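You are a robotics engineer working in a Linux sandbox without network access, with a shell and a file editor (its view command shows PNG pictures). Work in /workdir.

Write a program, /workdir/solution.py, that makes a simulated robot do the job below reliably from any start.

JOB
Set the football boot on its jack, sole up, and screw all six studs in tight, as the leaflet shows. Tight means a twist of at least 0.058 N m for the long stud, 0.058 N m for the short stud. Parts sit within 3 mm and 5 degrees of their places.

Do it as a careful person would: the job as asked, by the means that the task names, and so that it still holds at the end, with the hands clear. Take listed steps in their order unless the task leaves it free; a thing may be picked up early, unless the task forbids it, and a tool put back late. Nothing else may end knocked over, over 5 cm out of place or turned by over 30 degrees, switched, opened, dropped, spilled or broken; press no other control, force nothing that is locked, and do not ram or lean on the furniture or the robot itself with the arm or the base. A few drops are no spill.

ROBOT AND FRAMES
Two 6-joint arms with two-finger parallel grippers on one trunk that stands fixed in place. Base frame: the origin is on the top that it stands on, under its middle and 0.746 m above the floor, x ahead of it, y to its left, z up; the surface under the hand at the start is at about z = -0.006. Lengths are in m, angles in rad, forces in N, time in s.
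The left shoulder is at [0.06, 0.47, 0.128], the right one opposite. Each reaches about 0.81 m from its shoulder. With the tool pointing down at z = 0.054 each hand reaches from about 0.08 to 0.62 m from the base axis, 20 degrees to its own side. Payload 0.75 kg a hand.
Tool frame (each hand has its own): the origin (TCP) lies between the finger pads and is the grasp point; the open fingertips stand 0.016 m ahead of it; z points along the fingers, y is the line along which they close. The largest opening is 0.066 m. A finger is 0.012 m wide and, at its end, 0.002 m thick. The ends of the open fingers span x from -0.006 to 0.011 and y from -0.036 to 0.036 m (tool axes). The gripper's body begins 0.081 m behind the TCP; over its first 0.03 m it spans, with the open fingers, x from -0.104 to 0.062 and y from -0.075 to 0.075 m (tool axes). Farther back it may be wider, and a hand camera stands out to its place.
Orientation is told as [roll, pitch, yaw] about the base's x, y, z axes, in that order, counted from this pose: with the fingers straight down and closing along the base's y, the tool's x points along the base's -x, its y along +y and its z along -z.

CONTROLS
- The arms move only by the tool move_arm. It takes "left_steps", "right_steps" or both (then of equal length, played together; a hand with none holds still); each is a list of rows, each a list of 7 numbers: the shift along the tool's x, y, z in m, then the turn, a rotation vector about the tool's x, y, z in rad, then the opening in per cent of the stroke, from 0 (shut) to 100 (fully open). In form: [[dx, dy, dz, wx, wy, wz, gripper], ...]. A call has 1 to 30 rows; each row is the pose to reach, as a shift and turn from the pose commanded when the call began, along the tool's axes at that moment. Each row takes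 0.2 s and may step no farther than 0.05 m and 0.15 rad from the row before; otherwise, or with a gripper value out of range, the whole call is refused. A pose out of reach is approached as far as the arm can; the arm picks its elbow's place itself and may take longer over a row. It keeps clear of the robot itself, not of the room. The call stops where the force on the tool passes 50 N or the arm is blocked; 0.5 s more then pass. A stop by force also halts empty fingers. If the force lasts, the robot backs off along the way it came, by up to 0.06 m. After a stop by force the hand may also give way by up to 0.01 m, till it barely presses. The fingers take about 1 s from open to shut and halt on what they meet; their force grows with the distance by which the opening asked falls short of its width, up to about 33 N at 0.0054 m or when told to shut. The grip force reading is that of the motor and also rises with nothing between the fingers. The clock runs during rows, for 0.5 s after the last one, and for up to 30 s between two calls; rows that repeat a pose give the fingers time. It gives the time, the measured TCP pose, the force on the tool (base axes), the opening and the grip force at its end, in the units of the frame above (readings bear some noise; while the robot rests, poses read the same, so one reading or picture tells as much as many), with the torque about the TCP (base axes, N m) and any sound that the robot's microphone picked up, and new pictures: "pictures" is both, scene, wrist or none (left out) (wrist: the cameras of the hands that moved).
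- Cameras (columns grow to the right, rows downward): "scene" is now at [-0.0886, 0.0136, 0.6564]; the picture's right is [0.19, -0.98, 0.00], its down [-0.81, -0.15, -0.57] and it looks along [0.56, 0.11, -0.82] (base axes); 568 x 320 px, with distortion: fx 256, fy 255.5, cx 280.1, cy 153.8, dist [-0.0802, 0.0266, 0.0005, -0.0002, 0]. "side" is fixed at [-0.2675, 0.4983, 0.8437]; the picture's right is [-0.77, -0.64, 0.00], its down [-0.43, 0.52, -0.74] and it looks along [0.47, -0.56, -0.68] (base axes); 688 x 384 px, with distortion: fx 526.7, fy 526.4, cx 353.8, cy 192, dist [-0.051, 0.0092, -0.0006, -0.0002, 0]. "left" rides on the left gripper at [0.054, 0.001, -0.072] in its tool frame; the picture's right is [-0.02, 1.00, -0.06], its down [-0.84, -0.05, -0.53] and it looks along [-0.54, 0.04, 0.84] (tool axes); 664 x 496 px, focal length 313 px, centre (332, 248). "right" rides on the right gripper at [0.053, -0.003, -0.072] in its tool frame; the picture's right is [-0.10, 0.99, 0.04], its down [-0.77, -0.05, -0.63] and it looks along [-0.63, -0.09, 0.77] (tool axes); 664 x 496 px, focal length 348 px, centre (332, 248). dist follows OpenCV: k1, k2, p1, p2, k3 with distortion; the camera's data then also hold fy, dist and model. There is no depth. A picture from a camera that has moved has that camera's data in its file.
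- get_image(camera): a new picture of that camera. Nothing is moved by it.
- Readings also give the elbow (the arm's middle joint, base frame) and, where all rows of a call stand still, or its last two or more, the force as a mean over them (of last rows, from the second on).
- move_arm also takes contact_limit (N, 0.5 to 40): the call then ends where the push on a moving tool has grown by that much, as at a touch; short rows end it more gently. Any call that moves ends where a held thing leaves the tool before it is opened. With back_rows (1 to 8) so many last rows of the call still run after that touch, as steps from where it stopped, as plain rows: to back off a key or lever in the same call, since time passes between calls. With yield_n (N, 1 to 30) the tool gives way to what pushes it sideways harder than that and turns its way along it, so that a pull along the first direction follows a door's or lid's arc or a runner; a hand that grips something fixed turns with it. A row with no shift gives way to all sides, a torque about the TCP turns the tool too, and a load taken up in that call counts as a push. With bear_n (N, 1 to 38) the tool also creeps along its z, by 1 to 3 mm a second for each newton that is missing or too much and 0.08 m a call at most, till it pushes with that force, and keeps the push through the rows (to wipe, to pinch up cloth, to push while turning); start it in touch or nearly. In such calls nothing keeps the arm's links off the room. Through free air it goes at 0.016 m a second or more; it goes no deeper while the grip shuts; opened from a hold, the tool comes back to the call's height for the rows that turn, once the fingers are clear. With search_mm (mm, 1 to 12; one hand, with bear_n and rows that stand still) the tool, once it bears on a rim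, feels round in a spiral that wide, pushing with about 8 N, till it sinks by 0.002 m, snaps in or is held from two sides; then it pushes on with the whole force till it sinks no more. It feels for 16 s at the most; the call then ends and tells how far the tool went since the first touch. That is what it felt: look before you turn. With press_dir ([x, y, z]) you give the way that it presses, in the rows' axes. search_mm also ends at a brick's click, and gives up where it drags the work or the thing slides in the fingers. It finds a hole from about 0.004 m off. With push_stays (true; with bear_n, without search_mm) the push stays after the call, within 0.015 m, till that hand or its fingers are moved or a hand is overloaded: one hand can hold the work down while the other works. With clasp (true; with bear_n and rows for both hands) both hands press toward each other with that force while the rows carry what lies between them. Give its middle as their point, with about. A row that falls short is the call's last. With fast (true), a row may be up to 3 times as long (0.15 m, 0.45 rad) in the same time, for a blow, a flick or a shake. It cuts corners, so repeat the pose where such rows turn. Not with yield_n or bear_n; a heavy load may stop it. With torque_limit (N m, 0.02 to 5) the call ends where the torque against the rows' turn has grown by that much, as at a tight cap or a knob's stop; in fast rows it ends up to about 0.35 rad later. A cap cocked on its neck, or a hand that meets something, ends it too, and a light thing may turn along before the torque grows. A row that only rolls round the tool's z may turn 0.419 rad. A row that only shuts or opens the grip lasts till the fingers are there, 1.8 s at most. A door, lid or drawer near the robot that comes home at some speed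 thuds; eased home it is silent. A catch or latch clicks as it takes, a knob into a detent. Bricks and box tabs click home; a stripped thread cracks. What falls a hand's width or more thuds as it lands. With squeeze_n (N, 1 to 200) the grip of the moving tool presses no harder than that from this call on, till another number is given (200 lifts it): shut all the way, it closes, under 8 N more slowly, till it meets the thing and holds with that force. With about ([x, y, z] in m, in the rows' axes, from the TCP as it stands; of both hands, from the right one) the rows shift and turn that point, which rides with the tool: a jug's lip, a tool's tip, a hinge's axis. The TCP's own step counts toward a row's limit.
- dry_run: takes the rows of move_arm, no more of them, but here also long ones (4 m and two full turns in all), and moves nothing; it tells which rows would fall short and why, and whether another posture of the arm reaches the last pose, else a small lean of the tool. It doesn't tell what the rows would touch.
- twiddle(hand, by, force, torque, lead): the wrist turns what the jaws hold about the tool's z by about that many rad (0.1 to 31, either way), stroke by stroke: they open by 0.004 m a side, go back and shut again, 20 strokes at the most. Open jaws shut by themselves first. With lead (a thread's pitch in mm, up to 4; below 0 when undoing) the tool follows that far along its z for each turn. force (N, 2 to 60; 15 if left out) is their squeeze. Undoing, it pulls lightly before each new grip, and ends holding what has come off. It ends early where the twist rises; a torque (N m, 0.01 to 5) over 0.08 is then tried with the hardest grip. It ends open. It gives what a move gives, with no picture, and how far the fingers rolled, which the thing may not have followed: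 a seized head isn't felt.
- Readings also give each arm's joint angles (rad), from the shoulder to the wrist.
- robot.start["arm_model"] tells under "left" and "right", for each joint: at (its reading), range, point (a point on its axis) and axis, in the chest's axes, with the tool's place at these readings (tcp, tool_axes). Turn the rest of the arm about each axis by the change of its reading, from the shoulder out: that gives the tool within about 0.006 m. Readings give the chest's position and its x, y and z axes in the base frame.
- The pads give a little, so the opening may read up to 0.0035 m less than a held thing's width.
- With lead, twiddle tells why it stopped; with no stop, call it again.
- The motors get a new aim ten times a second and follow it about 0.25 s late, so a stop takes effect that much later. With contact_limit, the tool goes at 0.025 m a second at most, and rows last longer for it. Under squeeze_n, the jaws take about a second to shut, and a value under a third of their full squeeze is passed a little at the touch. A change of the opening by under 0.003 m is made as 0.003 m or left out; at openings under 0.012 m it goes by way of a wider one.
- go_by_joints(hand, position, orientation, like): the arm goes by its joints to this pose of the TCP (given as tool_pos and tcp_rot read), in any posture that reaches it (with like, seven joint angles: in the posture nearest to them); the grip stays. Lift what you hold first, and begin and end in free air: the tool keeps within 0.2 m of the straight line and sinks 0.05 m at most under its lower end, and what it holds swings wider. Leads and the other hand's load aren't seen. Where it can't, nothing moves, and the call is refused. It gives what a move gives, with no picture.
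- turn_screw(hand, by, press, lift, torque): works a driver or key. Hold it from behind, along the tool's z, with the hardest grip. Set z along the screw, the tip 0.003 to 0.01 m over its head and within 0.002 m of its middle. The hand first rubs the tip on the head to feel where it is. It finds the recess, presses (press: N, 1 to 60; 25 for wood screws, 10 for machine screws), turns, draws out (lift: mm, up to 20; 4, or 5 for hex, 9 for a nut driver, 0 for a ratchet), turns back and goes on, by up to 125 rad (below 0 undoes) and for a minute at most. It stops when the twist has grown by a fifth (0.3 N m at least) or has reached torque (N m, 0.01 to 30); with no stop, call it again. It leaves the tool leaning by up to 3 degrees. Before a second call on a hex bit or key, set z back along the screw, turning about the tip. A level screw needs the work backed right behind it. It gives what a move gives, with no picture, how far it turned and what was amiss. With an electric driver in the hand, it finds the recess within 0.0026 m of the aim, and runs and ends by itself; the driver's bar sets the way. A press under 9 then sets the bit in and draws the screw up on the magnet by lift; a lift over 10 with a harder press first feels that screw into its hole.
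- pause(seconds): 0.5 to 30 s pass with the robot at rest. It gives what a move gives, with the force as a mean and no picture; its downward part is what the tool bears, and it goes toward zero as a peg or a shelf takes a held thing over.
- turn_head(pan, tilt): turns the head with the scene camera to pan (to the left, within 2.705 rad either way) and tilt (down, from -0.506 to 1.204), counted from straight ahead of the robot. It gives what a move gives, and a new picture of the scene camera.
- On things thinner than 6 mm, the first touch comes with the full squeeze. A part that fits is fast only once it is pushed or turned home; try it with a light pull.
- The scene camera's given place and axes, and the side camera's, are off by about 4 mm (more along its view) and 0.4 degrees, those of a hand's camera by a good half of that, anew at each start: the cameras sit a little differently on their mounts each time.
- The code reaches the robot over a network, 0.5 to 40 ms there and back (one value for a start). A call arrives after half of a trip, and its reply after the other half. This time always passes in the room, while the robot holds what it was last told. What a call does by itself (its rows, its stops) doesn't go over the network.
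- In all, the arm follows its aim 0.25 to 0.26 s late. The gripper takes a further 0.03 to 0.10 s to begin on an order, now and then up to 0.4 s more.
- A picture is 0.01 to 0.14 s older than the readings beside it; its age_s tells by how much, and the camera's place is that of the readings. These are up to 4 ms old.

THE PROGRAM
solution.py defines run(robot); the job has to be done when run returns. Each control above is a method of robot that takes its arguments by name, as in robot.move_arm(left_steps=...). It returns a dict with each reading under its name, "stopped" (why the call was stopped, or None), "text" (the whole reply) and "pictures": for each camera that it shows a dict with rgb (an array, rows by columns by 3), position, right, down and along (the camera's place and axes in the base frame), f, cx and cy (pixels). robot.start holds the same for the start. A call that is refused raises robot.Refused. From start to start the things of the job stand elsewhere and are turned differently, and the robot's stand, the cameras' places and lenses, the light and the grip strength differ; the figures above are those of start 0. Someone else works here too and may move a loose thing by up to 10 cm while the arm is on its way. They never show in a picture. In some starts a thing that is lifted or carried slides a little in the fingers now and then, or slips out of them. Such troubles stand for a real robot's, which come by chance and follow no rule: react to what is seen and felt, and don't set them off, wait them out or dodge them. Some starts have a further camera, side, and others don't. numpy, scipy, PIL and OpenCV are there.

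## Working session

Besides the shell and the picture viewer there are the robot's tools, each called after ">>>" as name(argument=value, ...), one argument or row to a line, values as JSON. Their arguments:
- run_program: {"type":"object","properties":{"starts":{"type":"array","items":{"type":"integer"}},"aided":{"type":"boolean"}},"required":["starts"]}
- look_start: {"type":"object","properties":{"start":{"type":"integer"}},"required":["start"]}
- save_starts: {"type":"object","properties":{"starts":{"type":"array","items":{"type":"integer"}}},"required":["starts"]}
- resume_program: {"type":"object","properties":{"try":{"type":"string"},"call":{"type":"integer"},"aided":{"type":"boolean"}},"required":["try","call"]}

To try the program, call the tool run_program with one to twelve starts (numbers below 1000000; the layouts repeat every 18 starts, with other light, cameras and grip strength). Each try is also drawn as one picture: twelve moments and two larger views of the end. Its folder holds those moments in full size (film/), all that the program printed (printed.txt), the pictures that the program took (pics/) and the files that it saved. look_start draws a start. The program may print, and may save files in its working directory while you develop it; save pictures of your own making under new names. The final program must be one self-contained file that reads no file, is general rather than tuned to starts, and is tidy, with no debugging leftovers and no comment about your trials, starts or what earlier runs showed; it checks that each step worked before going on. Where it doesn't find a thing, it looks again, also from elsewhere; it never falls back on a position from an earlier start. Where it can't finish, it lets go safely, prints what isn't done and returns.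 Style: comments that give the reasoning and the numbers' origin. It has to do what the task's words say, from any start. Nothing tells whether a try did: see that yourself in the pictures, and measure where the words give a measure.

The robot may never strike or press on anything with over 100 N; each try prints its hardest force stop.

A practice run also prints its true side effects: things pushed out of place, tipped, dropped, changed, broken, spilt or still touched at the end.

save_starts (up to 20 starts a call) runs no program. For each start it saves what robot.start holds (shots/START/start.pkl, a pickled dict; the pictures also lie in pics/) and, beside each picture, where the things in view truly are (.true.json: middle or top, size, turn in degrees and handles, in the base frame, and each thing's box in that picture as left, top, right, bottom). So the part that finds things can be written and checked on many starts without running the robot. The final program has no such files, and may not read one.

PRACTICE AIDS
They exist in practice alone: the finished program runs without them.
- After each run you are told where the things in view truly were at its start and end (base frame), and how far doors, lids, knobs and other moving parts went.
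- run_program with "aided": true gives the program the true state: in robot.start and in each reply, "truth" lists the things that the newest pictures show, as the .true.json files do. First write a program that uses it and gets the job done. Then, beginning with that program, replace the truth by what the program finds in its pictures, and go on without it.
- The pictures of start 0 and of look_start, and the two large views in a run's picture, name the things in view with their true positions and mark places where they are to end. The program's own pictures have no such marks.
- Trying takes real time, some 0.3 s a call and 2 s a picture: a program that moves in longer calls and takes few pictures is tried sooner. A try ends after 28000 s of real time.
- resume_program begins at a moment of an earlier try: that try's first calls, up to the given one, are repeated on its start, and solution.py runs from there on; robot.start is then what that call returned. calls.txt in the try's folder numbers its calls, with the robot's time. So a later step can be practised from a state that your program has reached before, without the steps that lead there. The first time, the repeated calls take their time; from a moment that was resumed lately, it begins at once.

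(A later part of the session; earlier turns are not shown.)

View /workdir/dev/scene0.png

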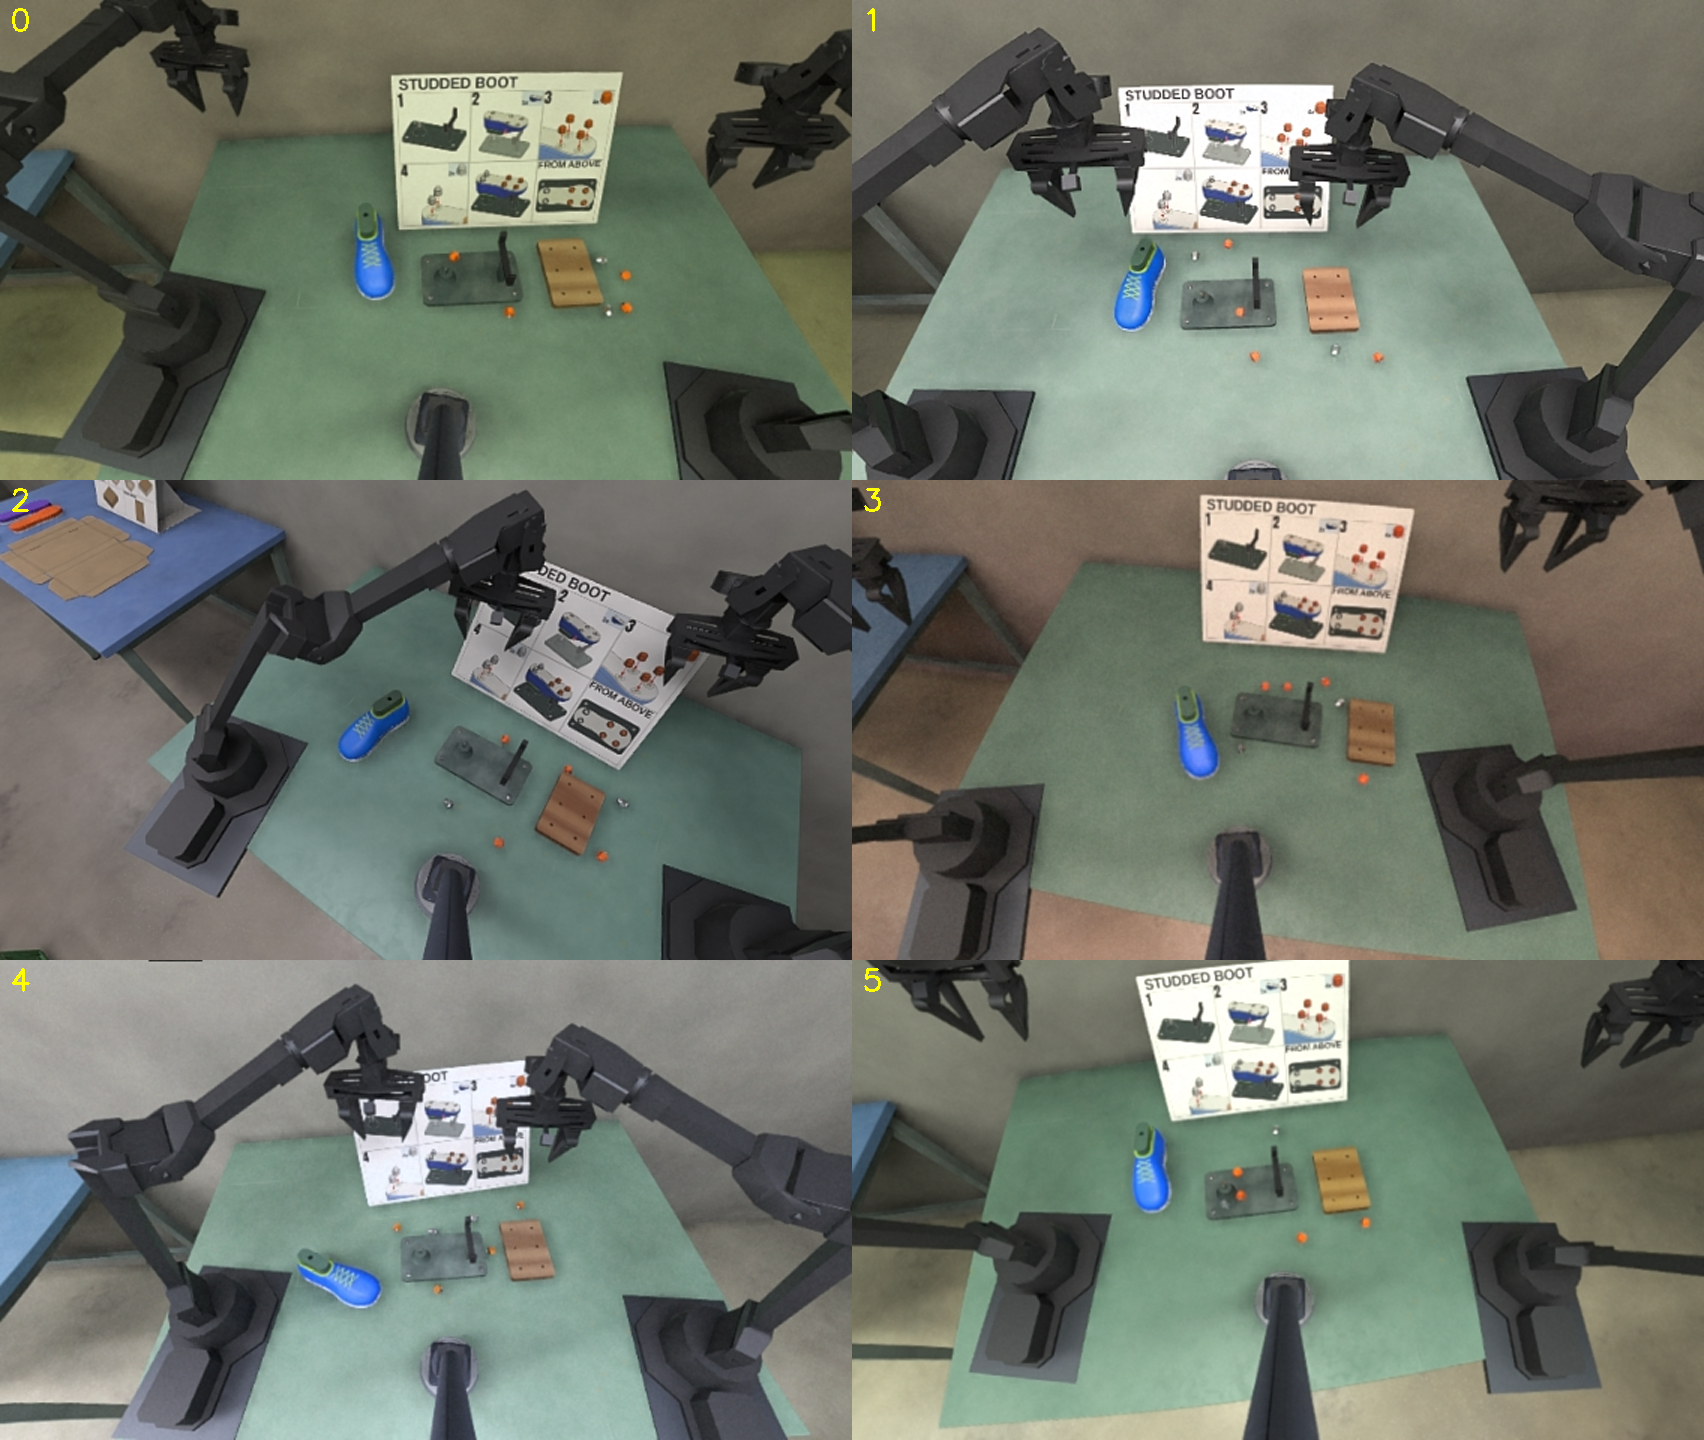

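View /workdir/dev/scene1.png

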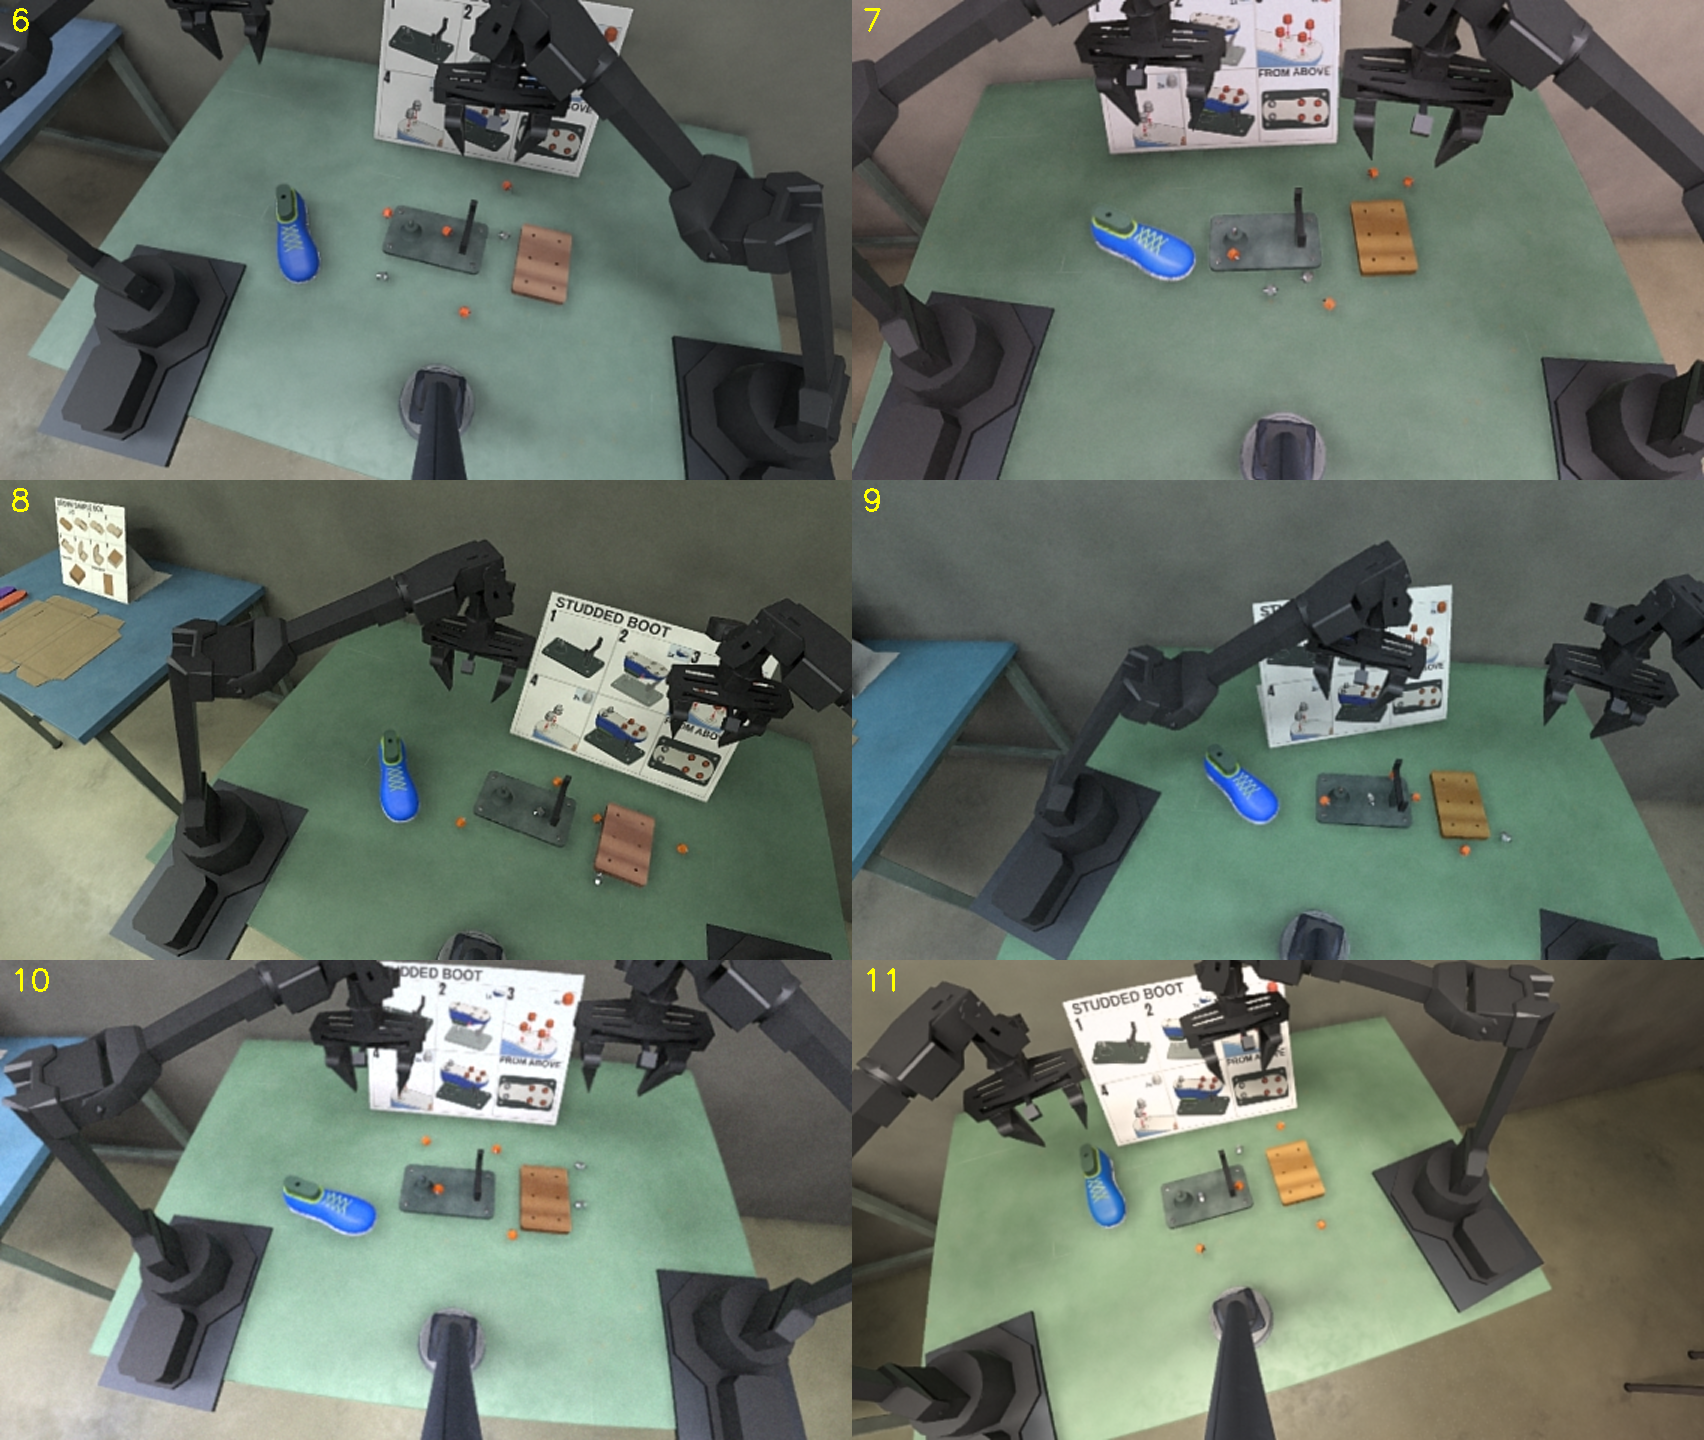

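View /workdir/dev/scene2.png

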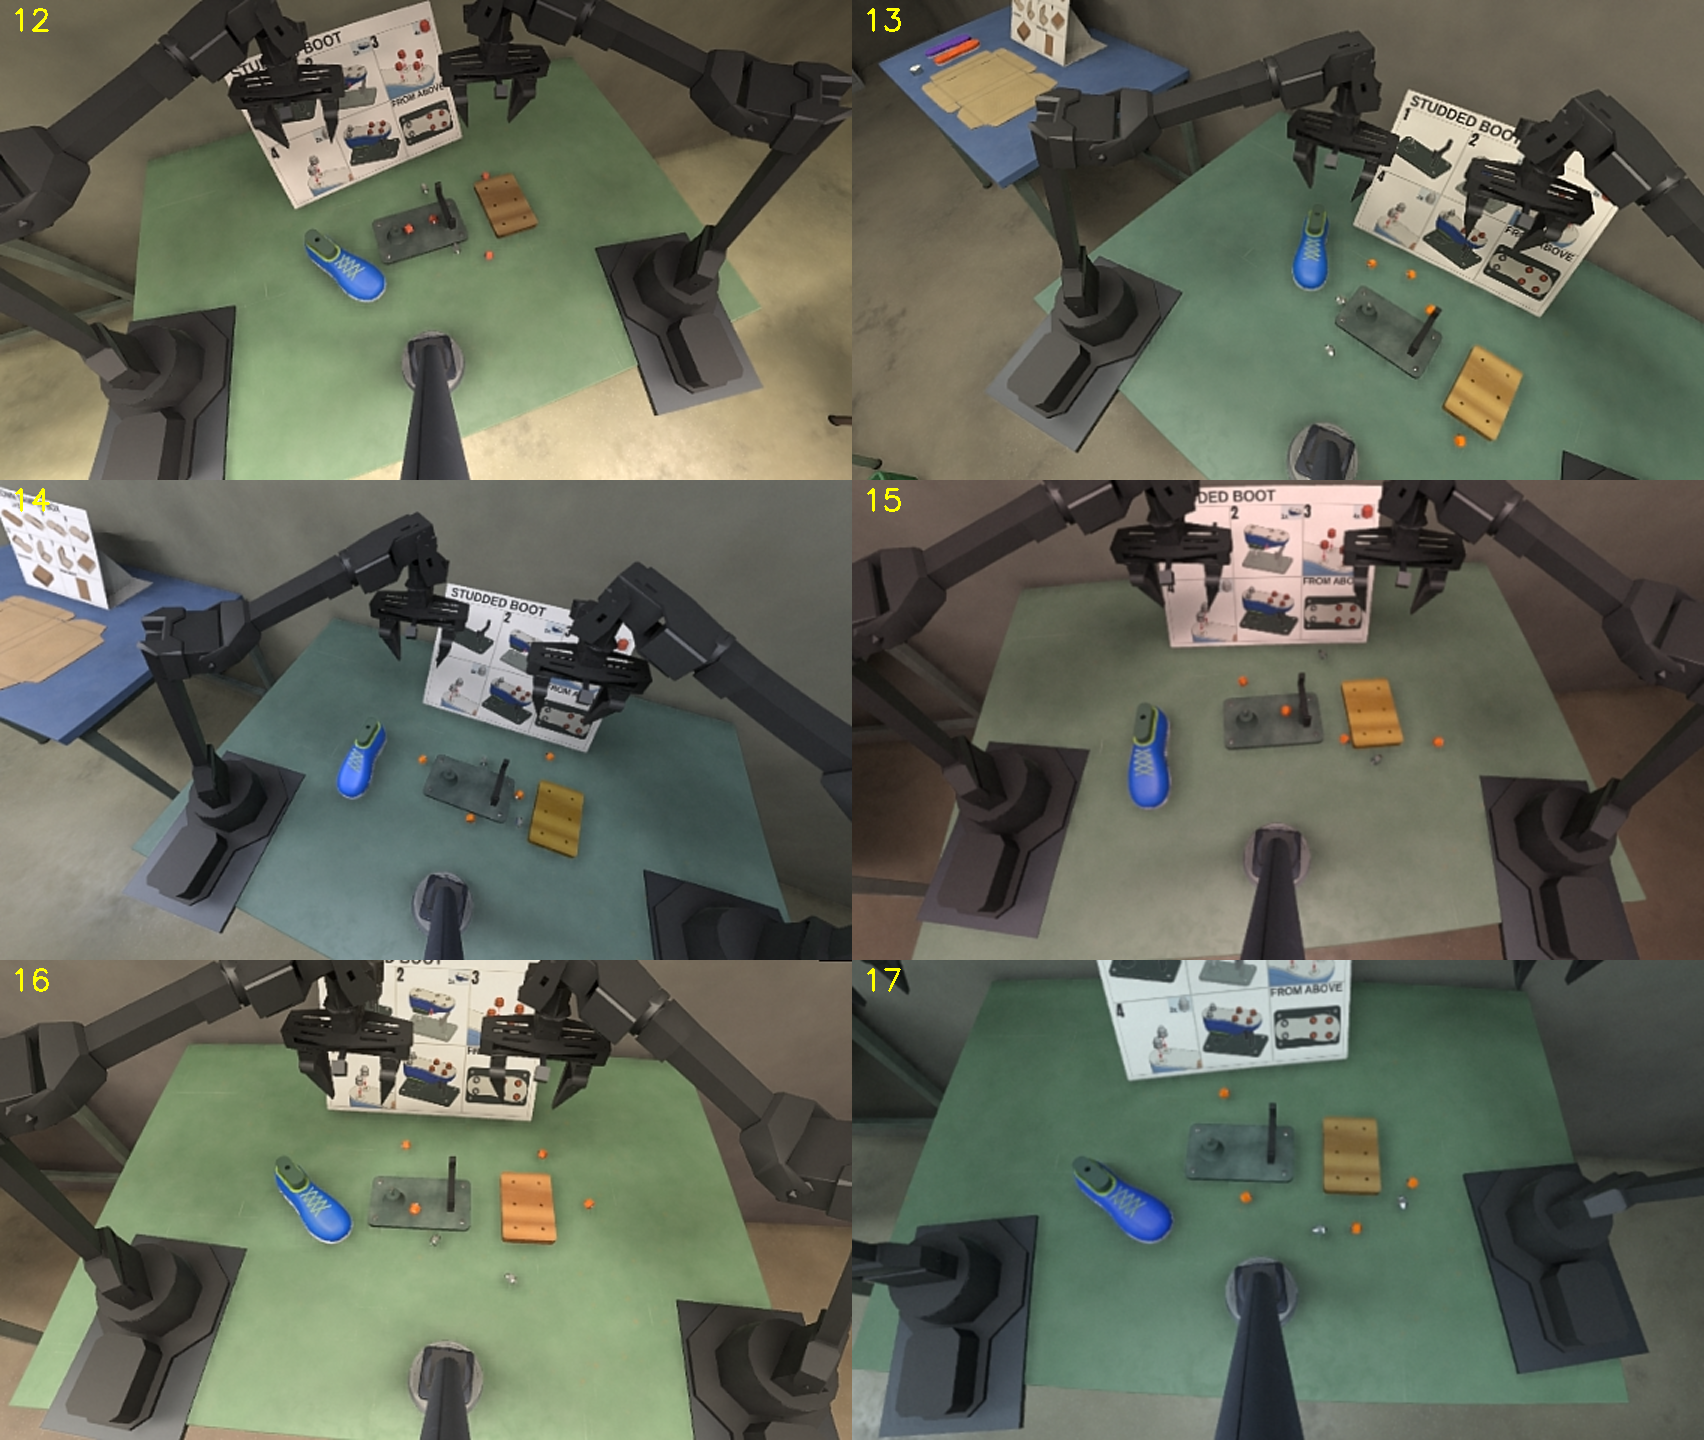

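```bash
cd /workdir
cat > dev/lib0.py <<'E'
import numpy as np, cv2, pickle, time
from scipy.spatial.transform import Rotation as Rot
R0=np.diag([-1.,1.,-1.])
def rpy2R(r): return Rot.from_euler('xyz',r).as_matrix()@R0
def R2rpy(R): return Rot.from_matrix(R@R0).as_euler('xyz')
def unit(v):
    v=np.asarray(v,float); return v/np.linalg.norm(v)
def frame(z,y):
    z=unit(z); y=np.asarray(y,float); y=unit(y-z*(y@z)); return np.column_stack([np.cross(y,z),y,z])
def rv(v): return Rot.from_rotvec(v).as_matrix()
class Arm:
    def __init__(s,robot,name):
        s.robot=robot; s.name=name; s.read(robot.start); s.cp=s.p.copy(); s.cR=s.R.copy(); s.g=100.
    def read(s,r):
        s.last=r
        s.p=np.array(r[s.name+'_tool_pos']); s.R=rpy2R(r[s.name+'_tcp_rot']); s.q=np.array(r[s.name+'_joint angles']); s.w=r[s.name+'_width']
    def move(s,p,R=None,g=None,step=0.04,astep=0.14,hold=0,**kw):
        R=s.cR if R is None else R; g=s.g if g is None else g; p=np.asarray(p,float)
        w=Rot.from_matrix(s.cR.T@R).as_rotvec()
        n=max(1,int(np.ceil(max(np.linalg.norm(p-s.cp)/step,np.linalg.norm(w)/astep))))
        poses=[(s.cp+(p-s.cp)*k/n, s.cR@rv(w*k/n)) for k in range(1,n+1)]+[(p,R)]*hold
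        pics=kw.pop('pictures',None)
        while poses:
            ch,poses=poses[:30],poses[30:]
            rows=[[*(s.cR.T@(a-s.cp)),*Rot.from_matrix(s.cR.T@b).as_rotvec(),g] for a,b in ch]
            rows=[[float(x) for x in r] for r in rows]
            k2=dict(kw)
            if pics and not poses: k2['pictures']=pics
            r=s.robot.move_arm(**{s.name+'_steps':rows},**k2)
            s.cp,s.cR=ch[-1]; s.g=g; s.read(r)
            if r['stopped']: print('STOP',r['stopped']); break
        return r
    def err(s):
        return np.round((s.p-s.cp)*1000,1), np.round(np.degrees(Rot.from_matrix(s.R@s.cR.T).as_rotvec()),2)
E
cat > dev/e1.py <<'E'
def run(robot):
    L=Arm(robot,'left'); R=Arm(robot,'right')
    log=[]
    def snap(a):
        r=robot.get_image(camera=a.name); log.append((a.name,a.last,r)); print(a.name,a.p,a.err(),a.q); return r
    print(robot.start.get('truth'))
    print([m for m in dir(robot) if not m.startswith('_')])
    r=L.move([0.32,0.19,0.2],rpy2R([0,0,0]),hold=2); print(r['text']); print(list(r.keys()))
    r=snap(L); print(r['text']); print(list(r.keys()))
    L.move([0.33,0.19,0.12],rpy2R([0,0,0.3]),hold=2); snap(L)
    L.move([0.27,0.05,0.16],rpy2R([0,0,-1.2]),hold=2); snap(L)
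    L.move([0.27,0.05,0.10],rpy2R([0,0,-1.2]),hold=2); snap(L)
    L.move([0.3,0.3,0.22],rpy2R([0,0,-0.5]),hold=2)
    R.move([0.3,-0.2,0.15],rpy2R([0,0,0]),hold=2); snap(R)
    R.move([0.27,-0.28,0.05],rpy2R([0,0,0]),hold=2); snap(R)
    R.move([0.255,-0.28,0.03],rpy2R([0,0,0]),hold=2); snap(R)
    R.move([0.27,-0.28,0.2],rpy2R([0,0,0]),hold=2)
    R.move([0.25,-0.05,0.15],rpy2R([0,-0.4,0]),hold=2); snap(R)
    R.move([0.35,-0.1,0.22],rpy2R([0,-1.0,0.2]),hold=2); snap(R)
    R.move([0.27,-0.28,0.2],rpy2R([0,0,0]),hold=2)
    R.move(R.cp,g=0,hold=3); snap(R); print(R.last['text'])
    r=robot.dry_run(right_steps=[[0,0.6,0,0,0,0,0]]); print(r)
    pickle.dump(log,open('log.pkl','wb'))
E
cat dev/lib0.py dev/e1.py > solution.py
```

```text
(no output)
```

>>> run_program(
  starts=[0],
  aided=true,
)

```text
start 0: the program ran to its end; ended at 27 s after 24 calls; force stops 0; side effects: none; picture: runs/002_start0/film.png
truly, at the start (base frame, m): football boot middle [0.278, 0.18, 0.034], turned -162.0 degrees; long stud middle [0.246, -0.271, 0.002], turned -180.0 degrees; long stud middle [0.353, -0.266, 0.002], turned 103.0 degrees; short stud middle [0.303, 0.022, 0.011], turned 146.0 degrees; short stud middle [0.208, -0.091, 0.002], turned 4.0 degrees; short stud middle [0.258, -0.304, 0.002], turned -148.0 degrees; short stud middle [0.328, -0.309, 0.002], turned -128.0 degrees; leaflet middle [0.494, -0.037, 0.127], turned -77.0 degrees
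truly, at the end (base frame, m): football boot middle [0.278, 0.18, 0.034], turned -162.0 degrees; long stud middle [0.246, -0.271, 0.002], turned -180.0 degrees; long stud middle [0.353, -0.266, 0.002], turned 103.0 degrees; short stud middle [0.303, 0.022, 0.011], turned 146.0 degrees; short stud middle [0.208, -0.091, 0.002], turned 4.0 degrees; short stud middle [0.258, -0.304, 0.002], turned -148.0 degrees; short stud middle [0.328, -0.309, 0.002], turned -128.0 degrees; leaflet middle [0.494, -0.037, 0.127], turned -77.0 degrees
84] (array([ 1.5, -0.1, -1.6]), array([-0.29, -0.23, -0.  ])) [ 0.737 -0.239  0.     1.929 -0.007  1.454  0.737]
time_s: 26.6
left_tool_pos: [0.3014, 0.2979, 0.2196]
left_tcp_rot: [0.012, 0.004, -0.506]
left_wrist_force: [4.4, -4.3, 2.3]
left_mean force: [5.02, -4.14, 2.05]
left_wrist_torque: [-0.07, -0.1, -0.11]
left_width: 0.066
left_grip_force: 0.2
left_joint angles: [0.627, -0.202, 0.0, 1.822, -0.01, 1.527, 0.12]
left_elbow: [0.058, 0.4711, 0.4341]
right_tool_pos: [0.2715, -0.2801, 0.1984]
right_tcp_rot: [-0.005, -0.004, 0.0]
right_wrist_force: [3.9, 5.9, 1.6]
right_mean force: [4.7, 4.88, 1.67]
right_wrist_torque: [0.04, -0.04, -0.02]
right_width: 0.0
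right_grip_force: 23.1
right_joint angles: [0.737, -0.239, 0.0, 1.929, -0.007, 1.454, 0.737]
right_elbow: [0.0502, -0.4792, 0.4338]
right joints allow a turn about the tool's z of: [2.269, -3.665]
chest position: [0.0, 0.0001, 0.128]
chest axes: [[1.0, 0.0, 0.0], [0.0, 1.0, 0.0], [0.0, 0.0, 1.0]]
head pan, tilt: [0.188, 0.962]
{'stopped': None, 'text': 'right hand would fall short: row 1 (row 1: the arm is stretched; short by 0.29 m and 0.0 rad; no clear posture reaches the last pose from here)', 'right hand would fall short': 'row 1 (row 1: the arm is stretched; short by 0.29 m and 0.0 rad; no clear posture reaches the last pose from here)', 'truth': [{'name': 'football boot', 'centre': [0.278, 0.18, 0.034], 'size': [0.182, 0.074, 0.08], 'yaw': -162.0, 'tilt': 180, 'foot_top_z': [-0.006, 0.074]}, {'name': 'long stud', 'centre': [0.246, -0.271, 0.002], 'size': [0.015, 0.017, 0.023], 'yaw': -180.0, 'tilt': 90, 'foot_top_z': [-0.006, 0.009]}, {'name': 'long stud', 'centre': [0.353, -0.266, 0.002], 'size': [0.015, 0.017, 0.023], 'yaw': 103.0, 'tilt': 90, 'foot_top_z': [-0.006, 0.009]}, {'name': 'short stud', 'centre': [0.303, 0.022, 0.011], 'size': [0.015, 0.017, 0.02], 'yaw': 146.0, 'tilt': 90, 'foot_top_z': [0.004, 0.019]}, {'name': 'short stud', 'centre': [0.208, -0.091, 0.002], 'size': [0.015, 0.017, 0.02], 'yaw': 4.0, 'tilt': 90, 'foot_top_z': [-0.006, 0.009]}, {'name': 'short stud', 'centre': [0.258, -0.304, 0.002], 'size': [0.015, 0.017, 0.02], 'yaw': -148.0, 'tilt': 90, 'foot_top_z': [-0.006, 0.009]}, {'name': 'short stud', 'centre': [0.328, -0.309, 0.002], 'size': [0.015, 0.017, 0.02], 'yaw': -128.0, 'tilt': 90, 'foot_top_z': [-0.006, 0.009]}, {'name': 'leaflet', 'centre': [0.494, -0.037, 0.127], 'size': [0.42, 0.193, 0.265], 'yaw': -77.0, 'tilt': 0, 'foot_top_z':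 [-0.006, 0.26]}], 'pictures': {}}
```

```bash
cd /workdir; ls runs runs/002_start0 runs/002_start0/pics; cat runs/002_start0/calls.txt | cut -c1-150 | head -30; tail -n +2 runs/002_start0/printed.txt | grep -E "^(left|right) \[|^\[" | cut -c1-700
```

```text
runs:
002_start0

runs/002_start0:
calls.txt
film
film.png
log.pkl
pics
printed.txt
solution.py

runs/002_start0/pics:
000_left.json
000_left.png
000_right.json
000_right.png
000_scene.json
000_scene.png
000_side.json
000_side.png
002_left.json
002_left.png
004_left.json
004_left.png
007_left.json
007_left.png
009_left.json
009_left.png
013_right.json
013_right.png
015_right.json
015_right.png
017_right.json
017_right.png
021_right.json
021_right.png
023_right.json
023_right.png
027_right.json
027_right.png
1 2.6 s move_arm
2 2.6 s get_image
3 4.1 s move_arm
4 4.1 s get_image
5 7.2 s move_arm
6 7.2 s get_image
7 8.6 s move_arm
8 8.6 s get_image
9 10.9 s move_arm
10 13.0 s move_arm
11 13.0 s get_image
12 14.8 s move_arm
13 14.8 s get_image
14 15.9 s move_arm
15 15.9 s get_image
16 17.9 s move_arm
17 20.0 s move_arm
18 20.0 s get_image
19 21.9 s move_arm
20 21.9 s get_image
21 24.5 s move_arm
22 26.6 s move_arm
23 26.6 s get_image
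24 26.6 s dry_run
['Refused', 'start']
['stopped', 'text', 'time_s', 'left_tool_pos', 'left_tcp_rot', 'left_wrist_force', 'left_mean force', 'left_wrist_torque', 'left_width', 'left_grip_force', 'left_joint angles', 'left_elbow', 'right_tool_pos', 'right_tcp_rot', 'right_wrist_force', 'right_mean force', 'right_wrist_torque', 'right_width', 'right_grip_force', 'right_joint angles', 'right_elbow', "left joints allow a turn about the tool's z of", 'chest position', 'chest axes', 'head pan, tilt', 'truth', 'pictures']
left [0.3221 0.1909 0.1961] (array([ 2.1,  0.9, -3.9]), array([ 0.8 , -0.29, -0.11])) [ 0.824  0.086  0.     1.571 -0.012  1.492  0.82 ]
['stopped', 'text', 'taken', 'truth', 'pictures']
left [0.3319 0.1871 0.1232] (array([ 1.9, -2.9,  3.2]), array([ 0.27, -0.88, -0.4 ])) [ 0.813  0.157  0.     1.726 -0.014  1.251  1.11 ]
left [0.2731 0.0527 0.1548] (array([ 3.1,  2.7, -5.2]), array([ 1.15, -0.41,  0.45])) [ 1.105  0.405  0.     1.253 -0.016  1.499 -0.086]
left [0.2738 0.0513 0.0986] (array([ 3.8,  1.3, -1.4]), array([ 0.33, -0.85,  0.34])) [ 1.105  0.433  0.     1.396 -0.016  1.312 -0.086]
right [ 0.3014 -0.2033  0.1522] (array([ 1.4, -3.3,  2.2]), array([-0.17, -0.29, -0.  ])) [ 0.838  0.031  0.     1.791 -0.007  1.319  0.84 ]
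right [ 0.2719 -0.2795  0.05  ] (array([1.9, 0.5, 0. ]), array([-0.29, -0.23, -0.17])) [ 0.737 -0.045  0.     2.264 -0.007  0.925  0.744]
right [ 0.2591 -0.2806  0.0341] (array([ 4.1, -0.6,  4.1]), array([ 0.29, -0.8 ,  0.  ])) [ 0.764 -0.045  0.     2.332 -0.009  0.843  0.77 ]
right [ 0.2515 -0.0529  0.1467] (array([ 1.5, -2.9, -3.3]), array([-0.79, -0.18,  0.18])) [ 1.307  0.288  0.     1.513 -0.41   1.269  1.41 ]
right [ 0.3489 -0.0975  0.2139] (array([-1.1,  2.5, -6.1]), array([-1.3 ,  0.12,  0.14])) [ 1.222  0.072  0.     1.841 -1.094  0.944  1.564]
right [ 0.2715 -0.2801  0.1984] (array([ 1.5, -0.1, -1.6]), array([-0.29, -0.23, -0.  ])) [ 0.737 -0.239  0.     1.929 -0.007  1.454  0.737]
```

```bash
cd /workdir; cat > dev/m.py <<'E'
#!/usr/bin/env python3
# montage: m.py out cols scale files...
import sys,cv2,numpy as np,os
out,cols,sc=sys.argv[1],int(sys.argv[2]),float(sys.argv[3])
ims=[]
for f in sys.argv[4:]:
    crop=None
    if '@' in f: f,c=f.split('@'); crop=[int(x) for x in c.split(',')]
    im=cv2.imread(f)
    if crop: im=im[crop[1]:crop[3],crop[0]:crop[2]]
    im=cv2.resize(im,None,fx=sc,fy=sc,interpolation=cv2.INTER_AREA if sc<1 else cv2.INTER_CUBIC)
    cv2.putText(im,os.path.basename(f)[:-4],(4,14),0,0.5,(0,255,255),1)
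    ims.append(im)
h=max(i.shape[0] for i in ims); w=max(i.shape[1] for i in ims)
rows=(len(ims)+cols-1)//cols
M=np.zeros((rows*h,cols*w,3),np.uint8)
for k,i in enumerate(ims): M[k//cols*h:k//cols*h+i.shape[0],k%cols*w:k%cols*w+i.shape[1]]=i
cv2.imwrite(out,M)
E
chmod +x dev/m.py; P=runs/002_start0/pics; dev/m.py dev/v.png 3 1 $P/002_left.png $P/004_left.png $P/007_left.png $P/009_left.png $P/013_right.png $P/017_right.png $P/021_right.png $P/023_right.png $P/027_right.png
```

```text
(no output)
```

View /workdir/dev/v.png

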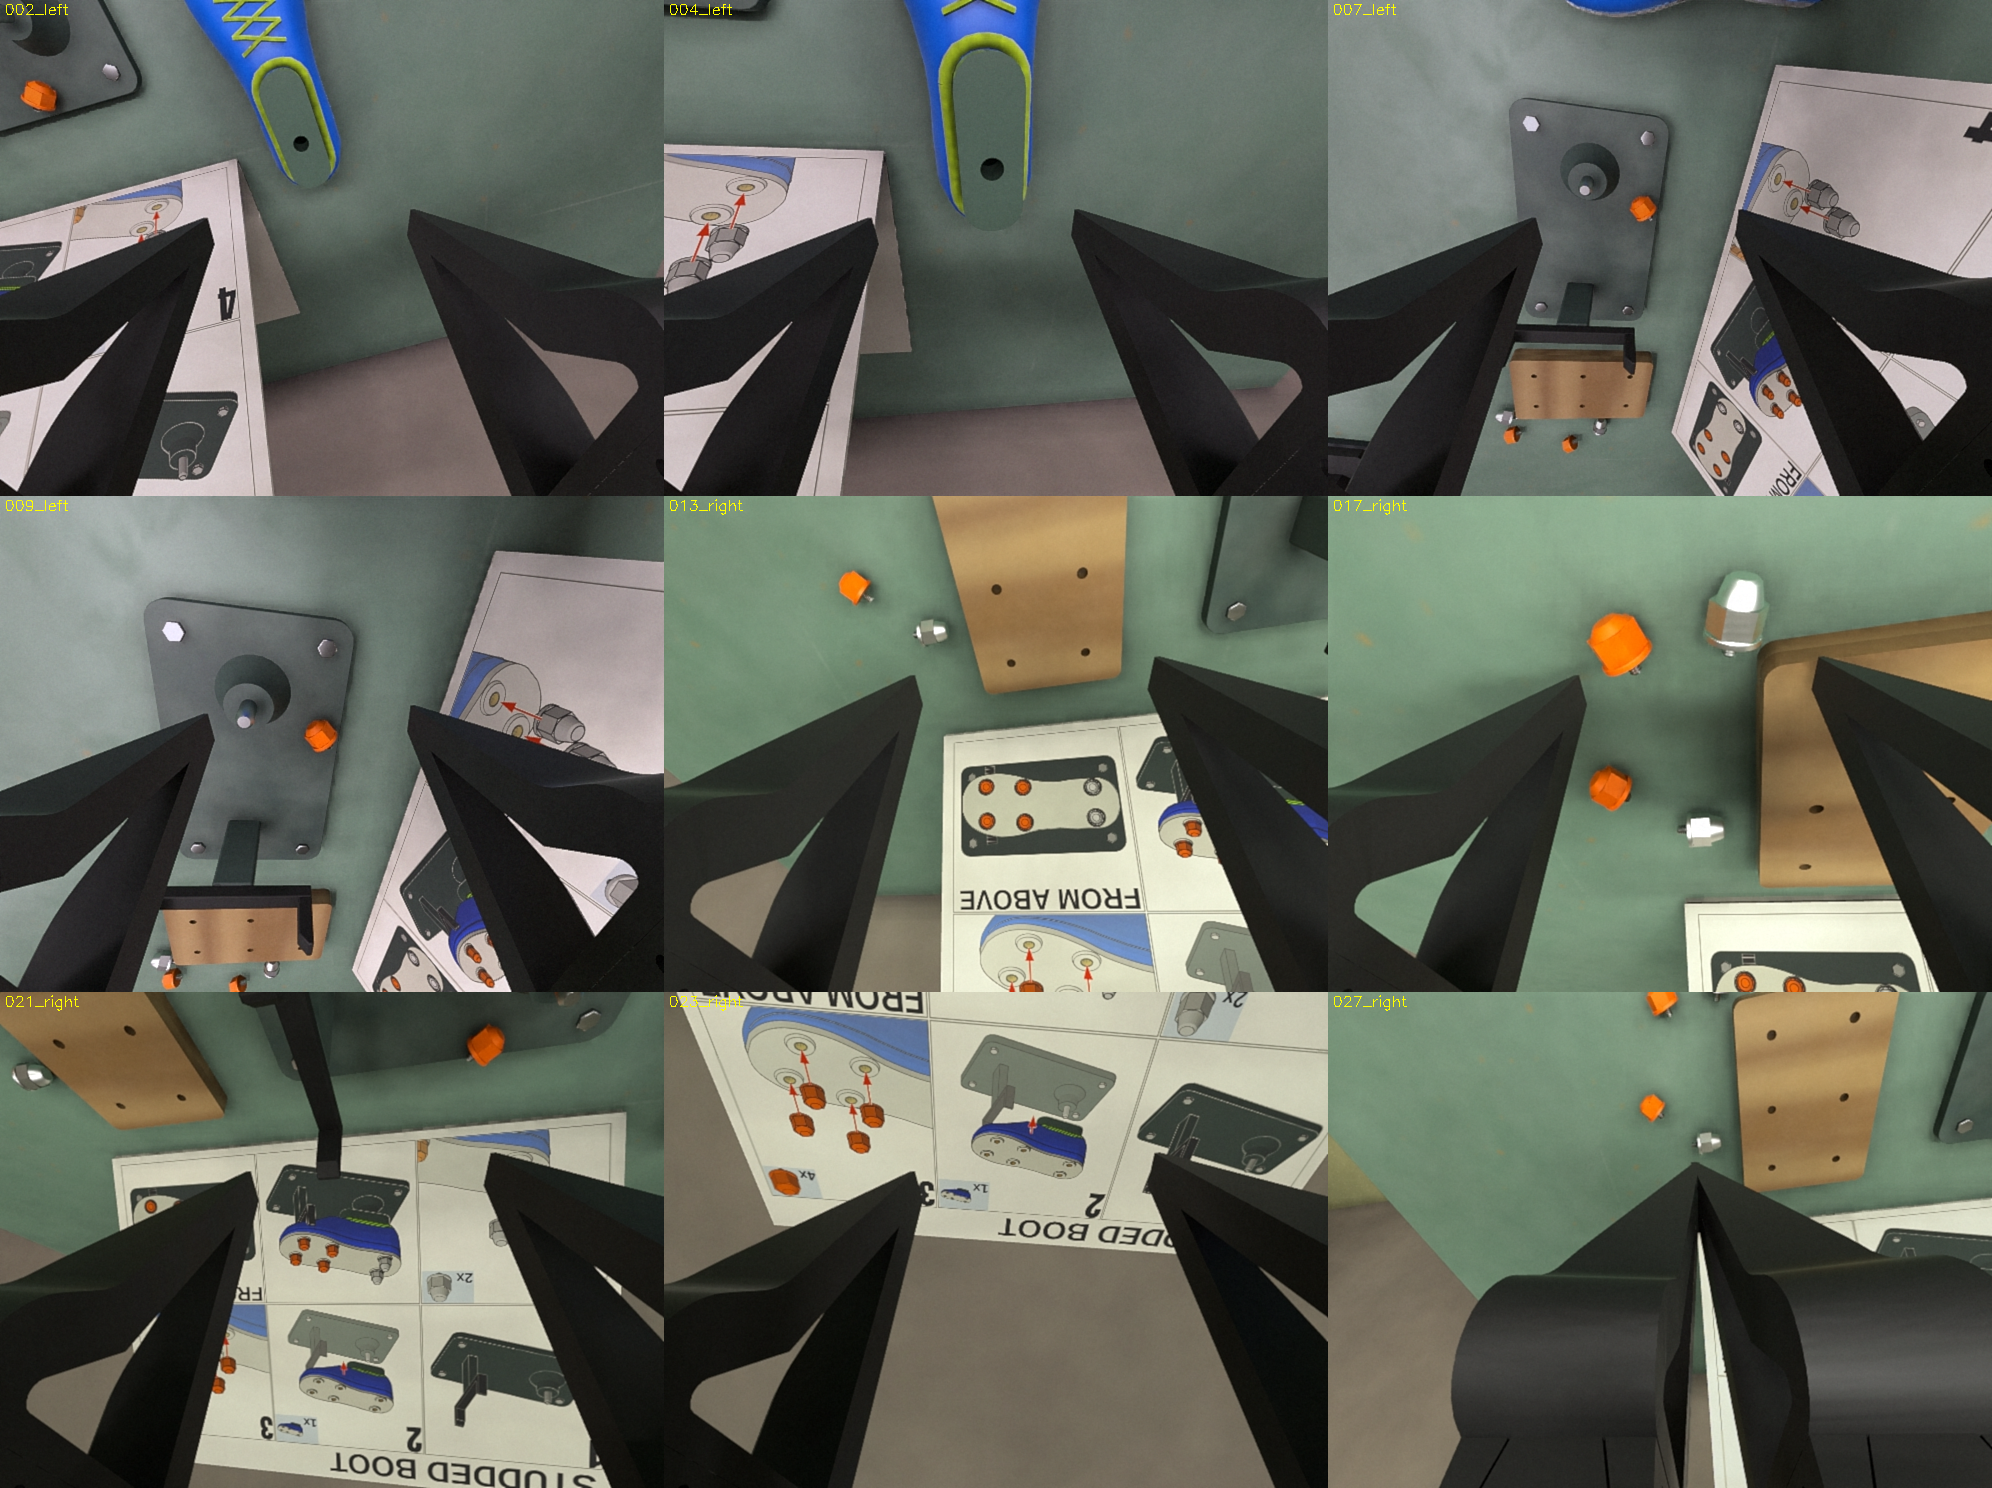

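```bash
cd /workdir
cat >> dev/lib0.py <<'E'
def Rz(a): return rv([0,0,a])
def Ry(a): return rv([0,a,0])
SG={'left':np.array([-1,1,1,-1,1,-1.]),'right':np.ones(6)}
SH={'left':np.array([0.06,0.47,0.128]),'right':np.array([0.06,-0.47,0.128])}
def q6(name,q7): return np.array(q7)[[0,1,3,4,5,6]]*SG[name]
def fk(name,q):
    A=Rz(q[0]); e=SH[name]+A@Ry(q[1])@[0.05955,0,0.3]; B=A@Ry(q[1]+q[2]); w=e+B[:,2]*0.3
    R=B@Rz(q[3])@Ry(q[4])@Rz(q[5]); return w+R[:,2]*0.1998,R
def ik(name,p,R):
    w=np.asarray(p)-R[:,2]*0.1998-SH[name]; a=np.arctan2(w[1],w[0]); r=np.hypot(w[0],w[1]); d=np.linalg.norm(w); l=np.hypot(.05955,.3)
    c=(d*d-l*l-.09)/(2*l*.3)
    if abs(c)>1: return None
    b=np.arccos(c); o=np.arctan2(.05955,.3)
    q1=np.arctan2(r,w[2])-np.arctan2(.3*np.sin(b),l+.3*np.cos(b))-o; q2=b+o
    M=(Rz(a)@Ry(q1+q2)).T@R
    q4=np.arccos(np.clip(M[2,2],-1,1)); q3=np.arctan2(M[1,2],M[0,2]); q5=np.arctan2(M[2,1],-M[2,0])
    return np.array([a,q1,q2,q3,q4,q5])
E
cat > dev/e2.py <<'E'
def run(robot):
    L=Arm(robot,'left'); R=Arm(robot,'right')
    log=[]
    def snap(a):
        r=robot.get_image(camera=a.name); log.append((a.name,{k:v for k,v in a.last.items() if k!='pictures'},r['pictures'][a.name],a.cp,a.cR)); print(a.name,a.p,a.err(),a.q)
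    rng=np.random.default_rng(1)
    for A,N in ((R,30),(L,16)):
        k=0
        while k<N:
            tgt=np.array([0.3,-0.13 if A is R else -0.08,0.0])+rng.uniform(-1,1,3)*[0.02,0.03,0]
            if A is R: Rm=rpy2R([rng.uniform(-.35,.35),rng.uniform(-.2,.9),rng.uniform(-.9,1.9)])
            else: Rm=rpy2R([rng.uniform(-.35,.35),rng.uniform(-.3,.6),rng.uniform(-1.7,.5)])
            look=Rm@unit([-0.75,0,0.66])
            cam=tgt-look*rng.uniform(0.2,0.33)
            p=cam-Rm@[0.054,0,-0.072]
            q=ik(A.name,p,Rm)
            w=p-Rm[:,2]*0.2; b=p+Rm@[-0.11,0,-0.1]
            if q is None or p[2]<0.14 or q[2]<0.7 or not 0.3<q[4]<2.1 or abs(q[5])>2.8 or max(w[0],b[0],p[0])>0.43 or min(p[0],w[0],b[0])<0.15: continue
            A.move(p,Rm,hold=2); snap(A); k+=1
            if k%8==0:
                for sgn in (1,-1):
                    p2,R2=fk(A.name,q+sgn*0.04); A.move(p2,R2); A.move(p,Rm,hold=2); snap(A)
        A.move([0.3,0.35 if A is L else -0.35,0.25],rpy2R([0,0,0]))
    pickle.dump(log,open('log.pkl','wb'))
E
cat dev/lib0.py dev/e2.py > solution.py
python3 - <<'E'
import sys; sys.path.insert(0,'dev')
from lib0 import *
log=pickle.load(open('runs/002_start0/log.pkl','rb'))
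for n,r,im in log:
    p,R=fk(n,q6(n,r[n+'_joint angles'])); Rr=rpy2R(r[n+'_tcp_rot']); pr=np.array(r[n+'_tool_pos'])
    c=im['pictures'][n]
    print(n,np.round((p-pr)*1e3,1),np.round(Rot.from_matrix(R.T@Rr).as_rotvec(),3), np.round(Rr.T@(c['position']-pr),4), np.round(ik(n,pr,Rr)-q6(n,r[n+'_joint angles']),3))
E
```

```text
left [-0.5  0.   0.1] [-0.    -0.001 -0.003] [ 0.0538  0.0011 -0.0735] [ 0.     0.001 -0.001  0.001 -0.001 -0.003]
left [-0.  -0.5 -0.1] [-0.001 -0.001 -0.   ] [ 0.0538  0.0009 -0.0732] [ 0.    -0.001  0.001  0.001  0.    -0.   ]
left [ 0.3 -0.1 -0.4] [ 0.001 -0.001 -0.   ] [ 0.0537  0.0006 -0.0732] [-0.    -0.001  0.001 -0.001 -0.    -0.   ]
left [0.1 0.1 0.3] [-0.001 -0.001 -0.001] [ 0.0536  0.001  -0.0735] [-0.    -0.     0.002  0.    -0.002 -0.002]
right [ 0.1 -0.4 -0.6] [-0.001  0.    -0.   ] [ 0.0526 -0.0032 -0.0706] [ 0.    -0.    -0.002  0.001  0.001 -0.   ]
right [-0.4 -0.  -0.5] [-0.001 -0.002  0.   ] [ 0.0524 -0.0029 -0.0708] [-0.    -0.002 -0.    -0.001  0.     0.001]
right [ 0.1 -0.4 -0.5] [-0.002 -0.001 -0.   ] [ 0.0523 -0.0029 -0.0709] [ 0.001 -0.002  0.     0.001 -0.     0.   ]
right [-0.2 -0.3 -0.3] [-0.001 -0.002  0.001] [ 0.0525 -0.0032 -0.0711] [ 0.    -0.    -0.    -0.001 -0.001  0.001]
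right [-0.3  0.4 -0.9] [-0.001 -0.001  0.002] [ 0.0525 -0.0029 -0.0708] [-0.001 -0.002  0.    -0.001 -0.001  0.001]
right [-0.1  0.1 -0.3] [-0.002 -0.001  0.001] [ 0.0521 -0.0029 -0.0709] [-0.001 -0.001  0.     0.001 -0.001 -0.   ]
```

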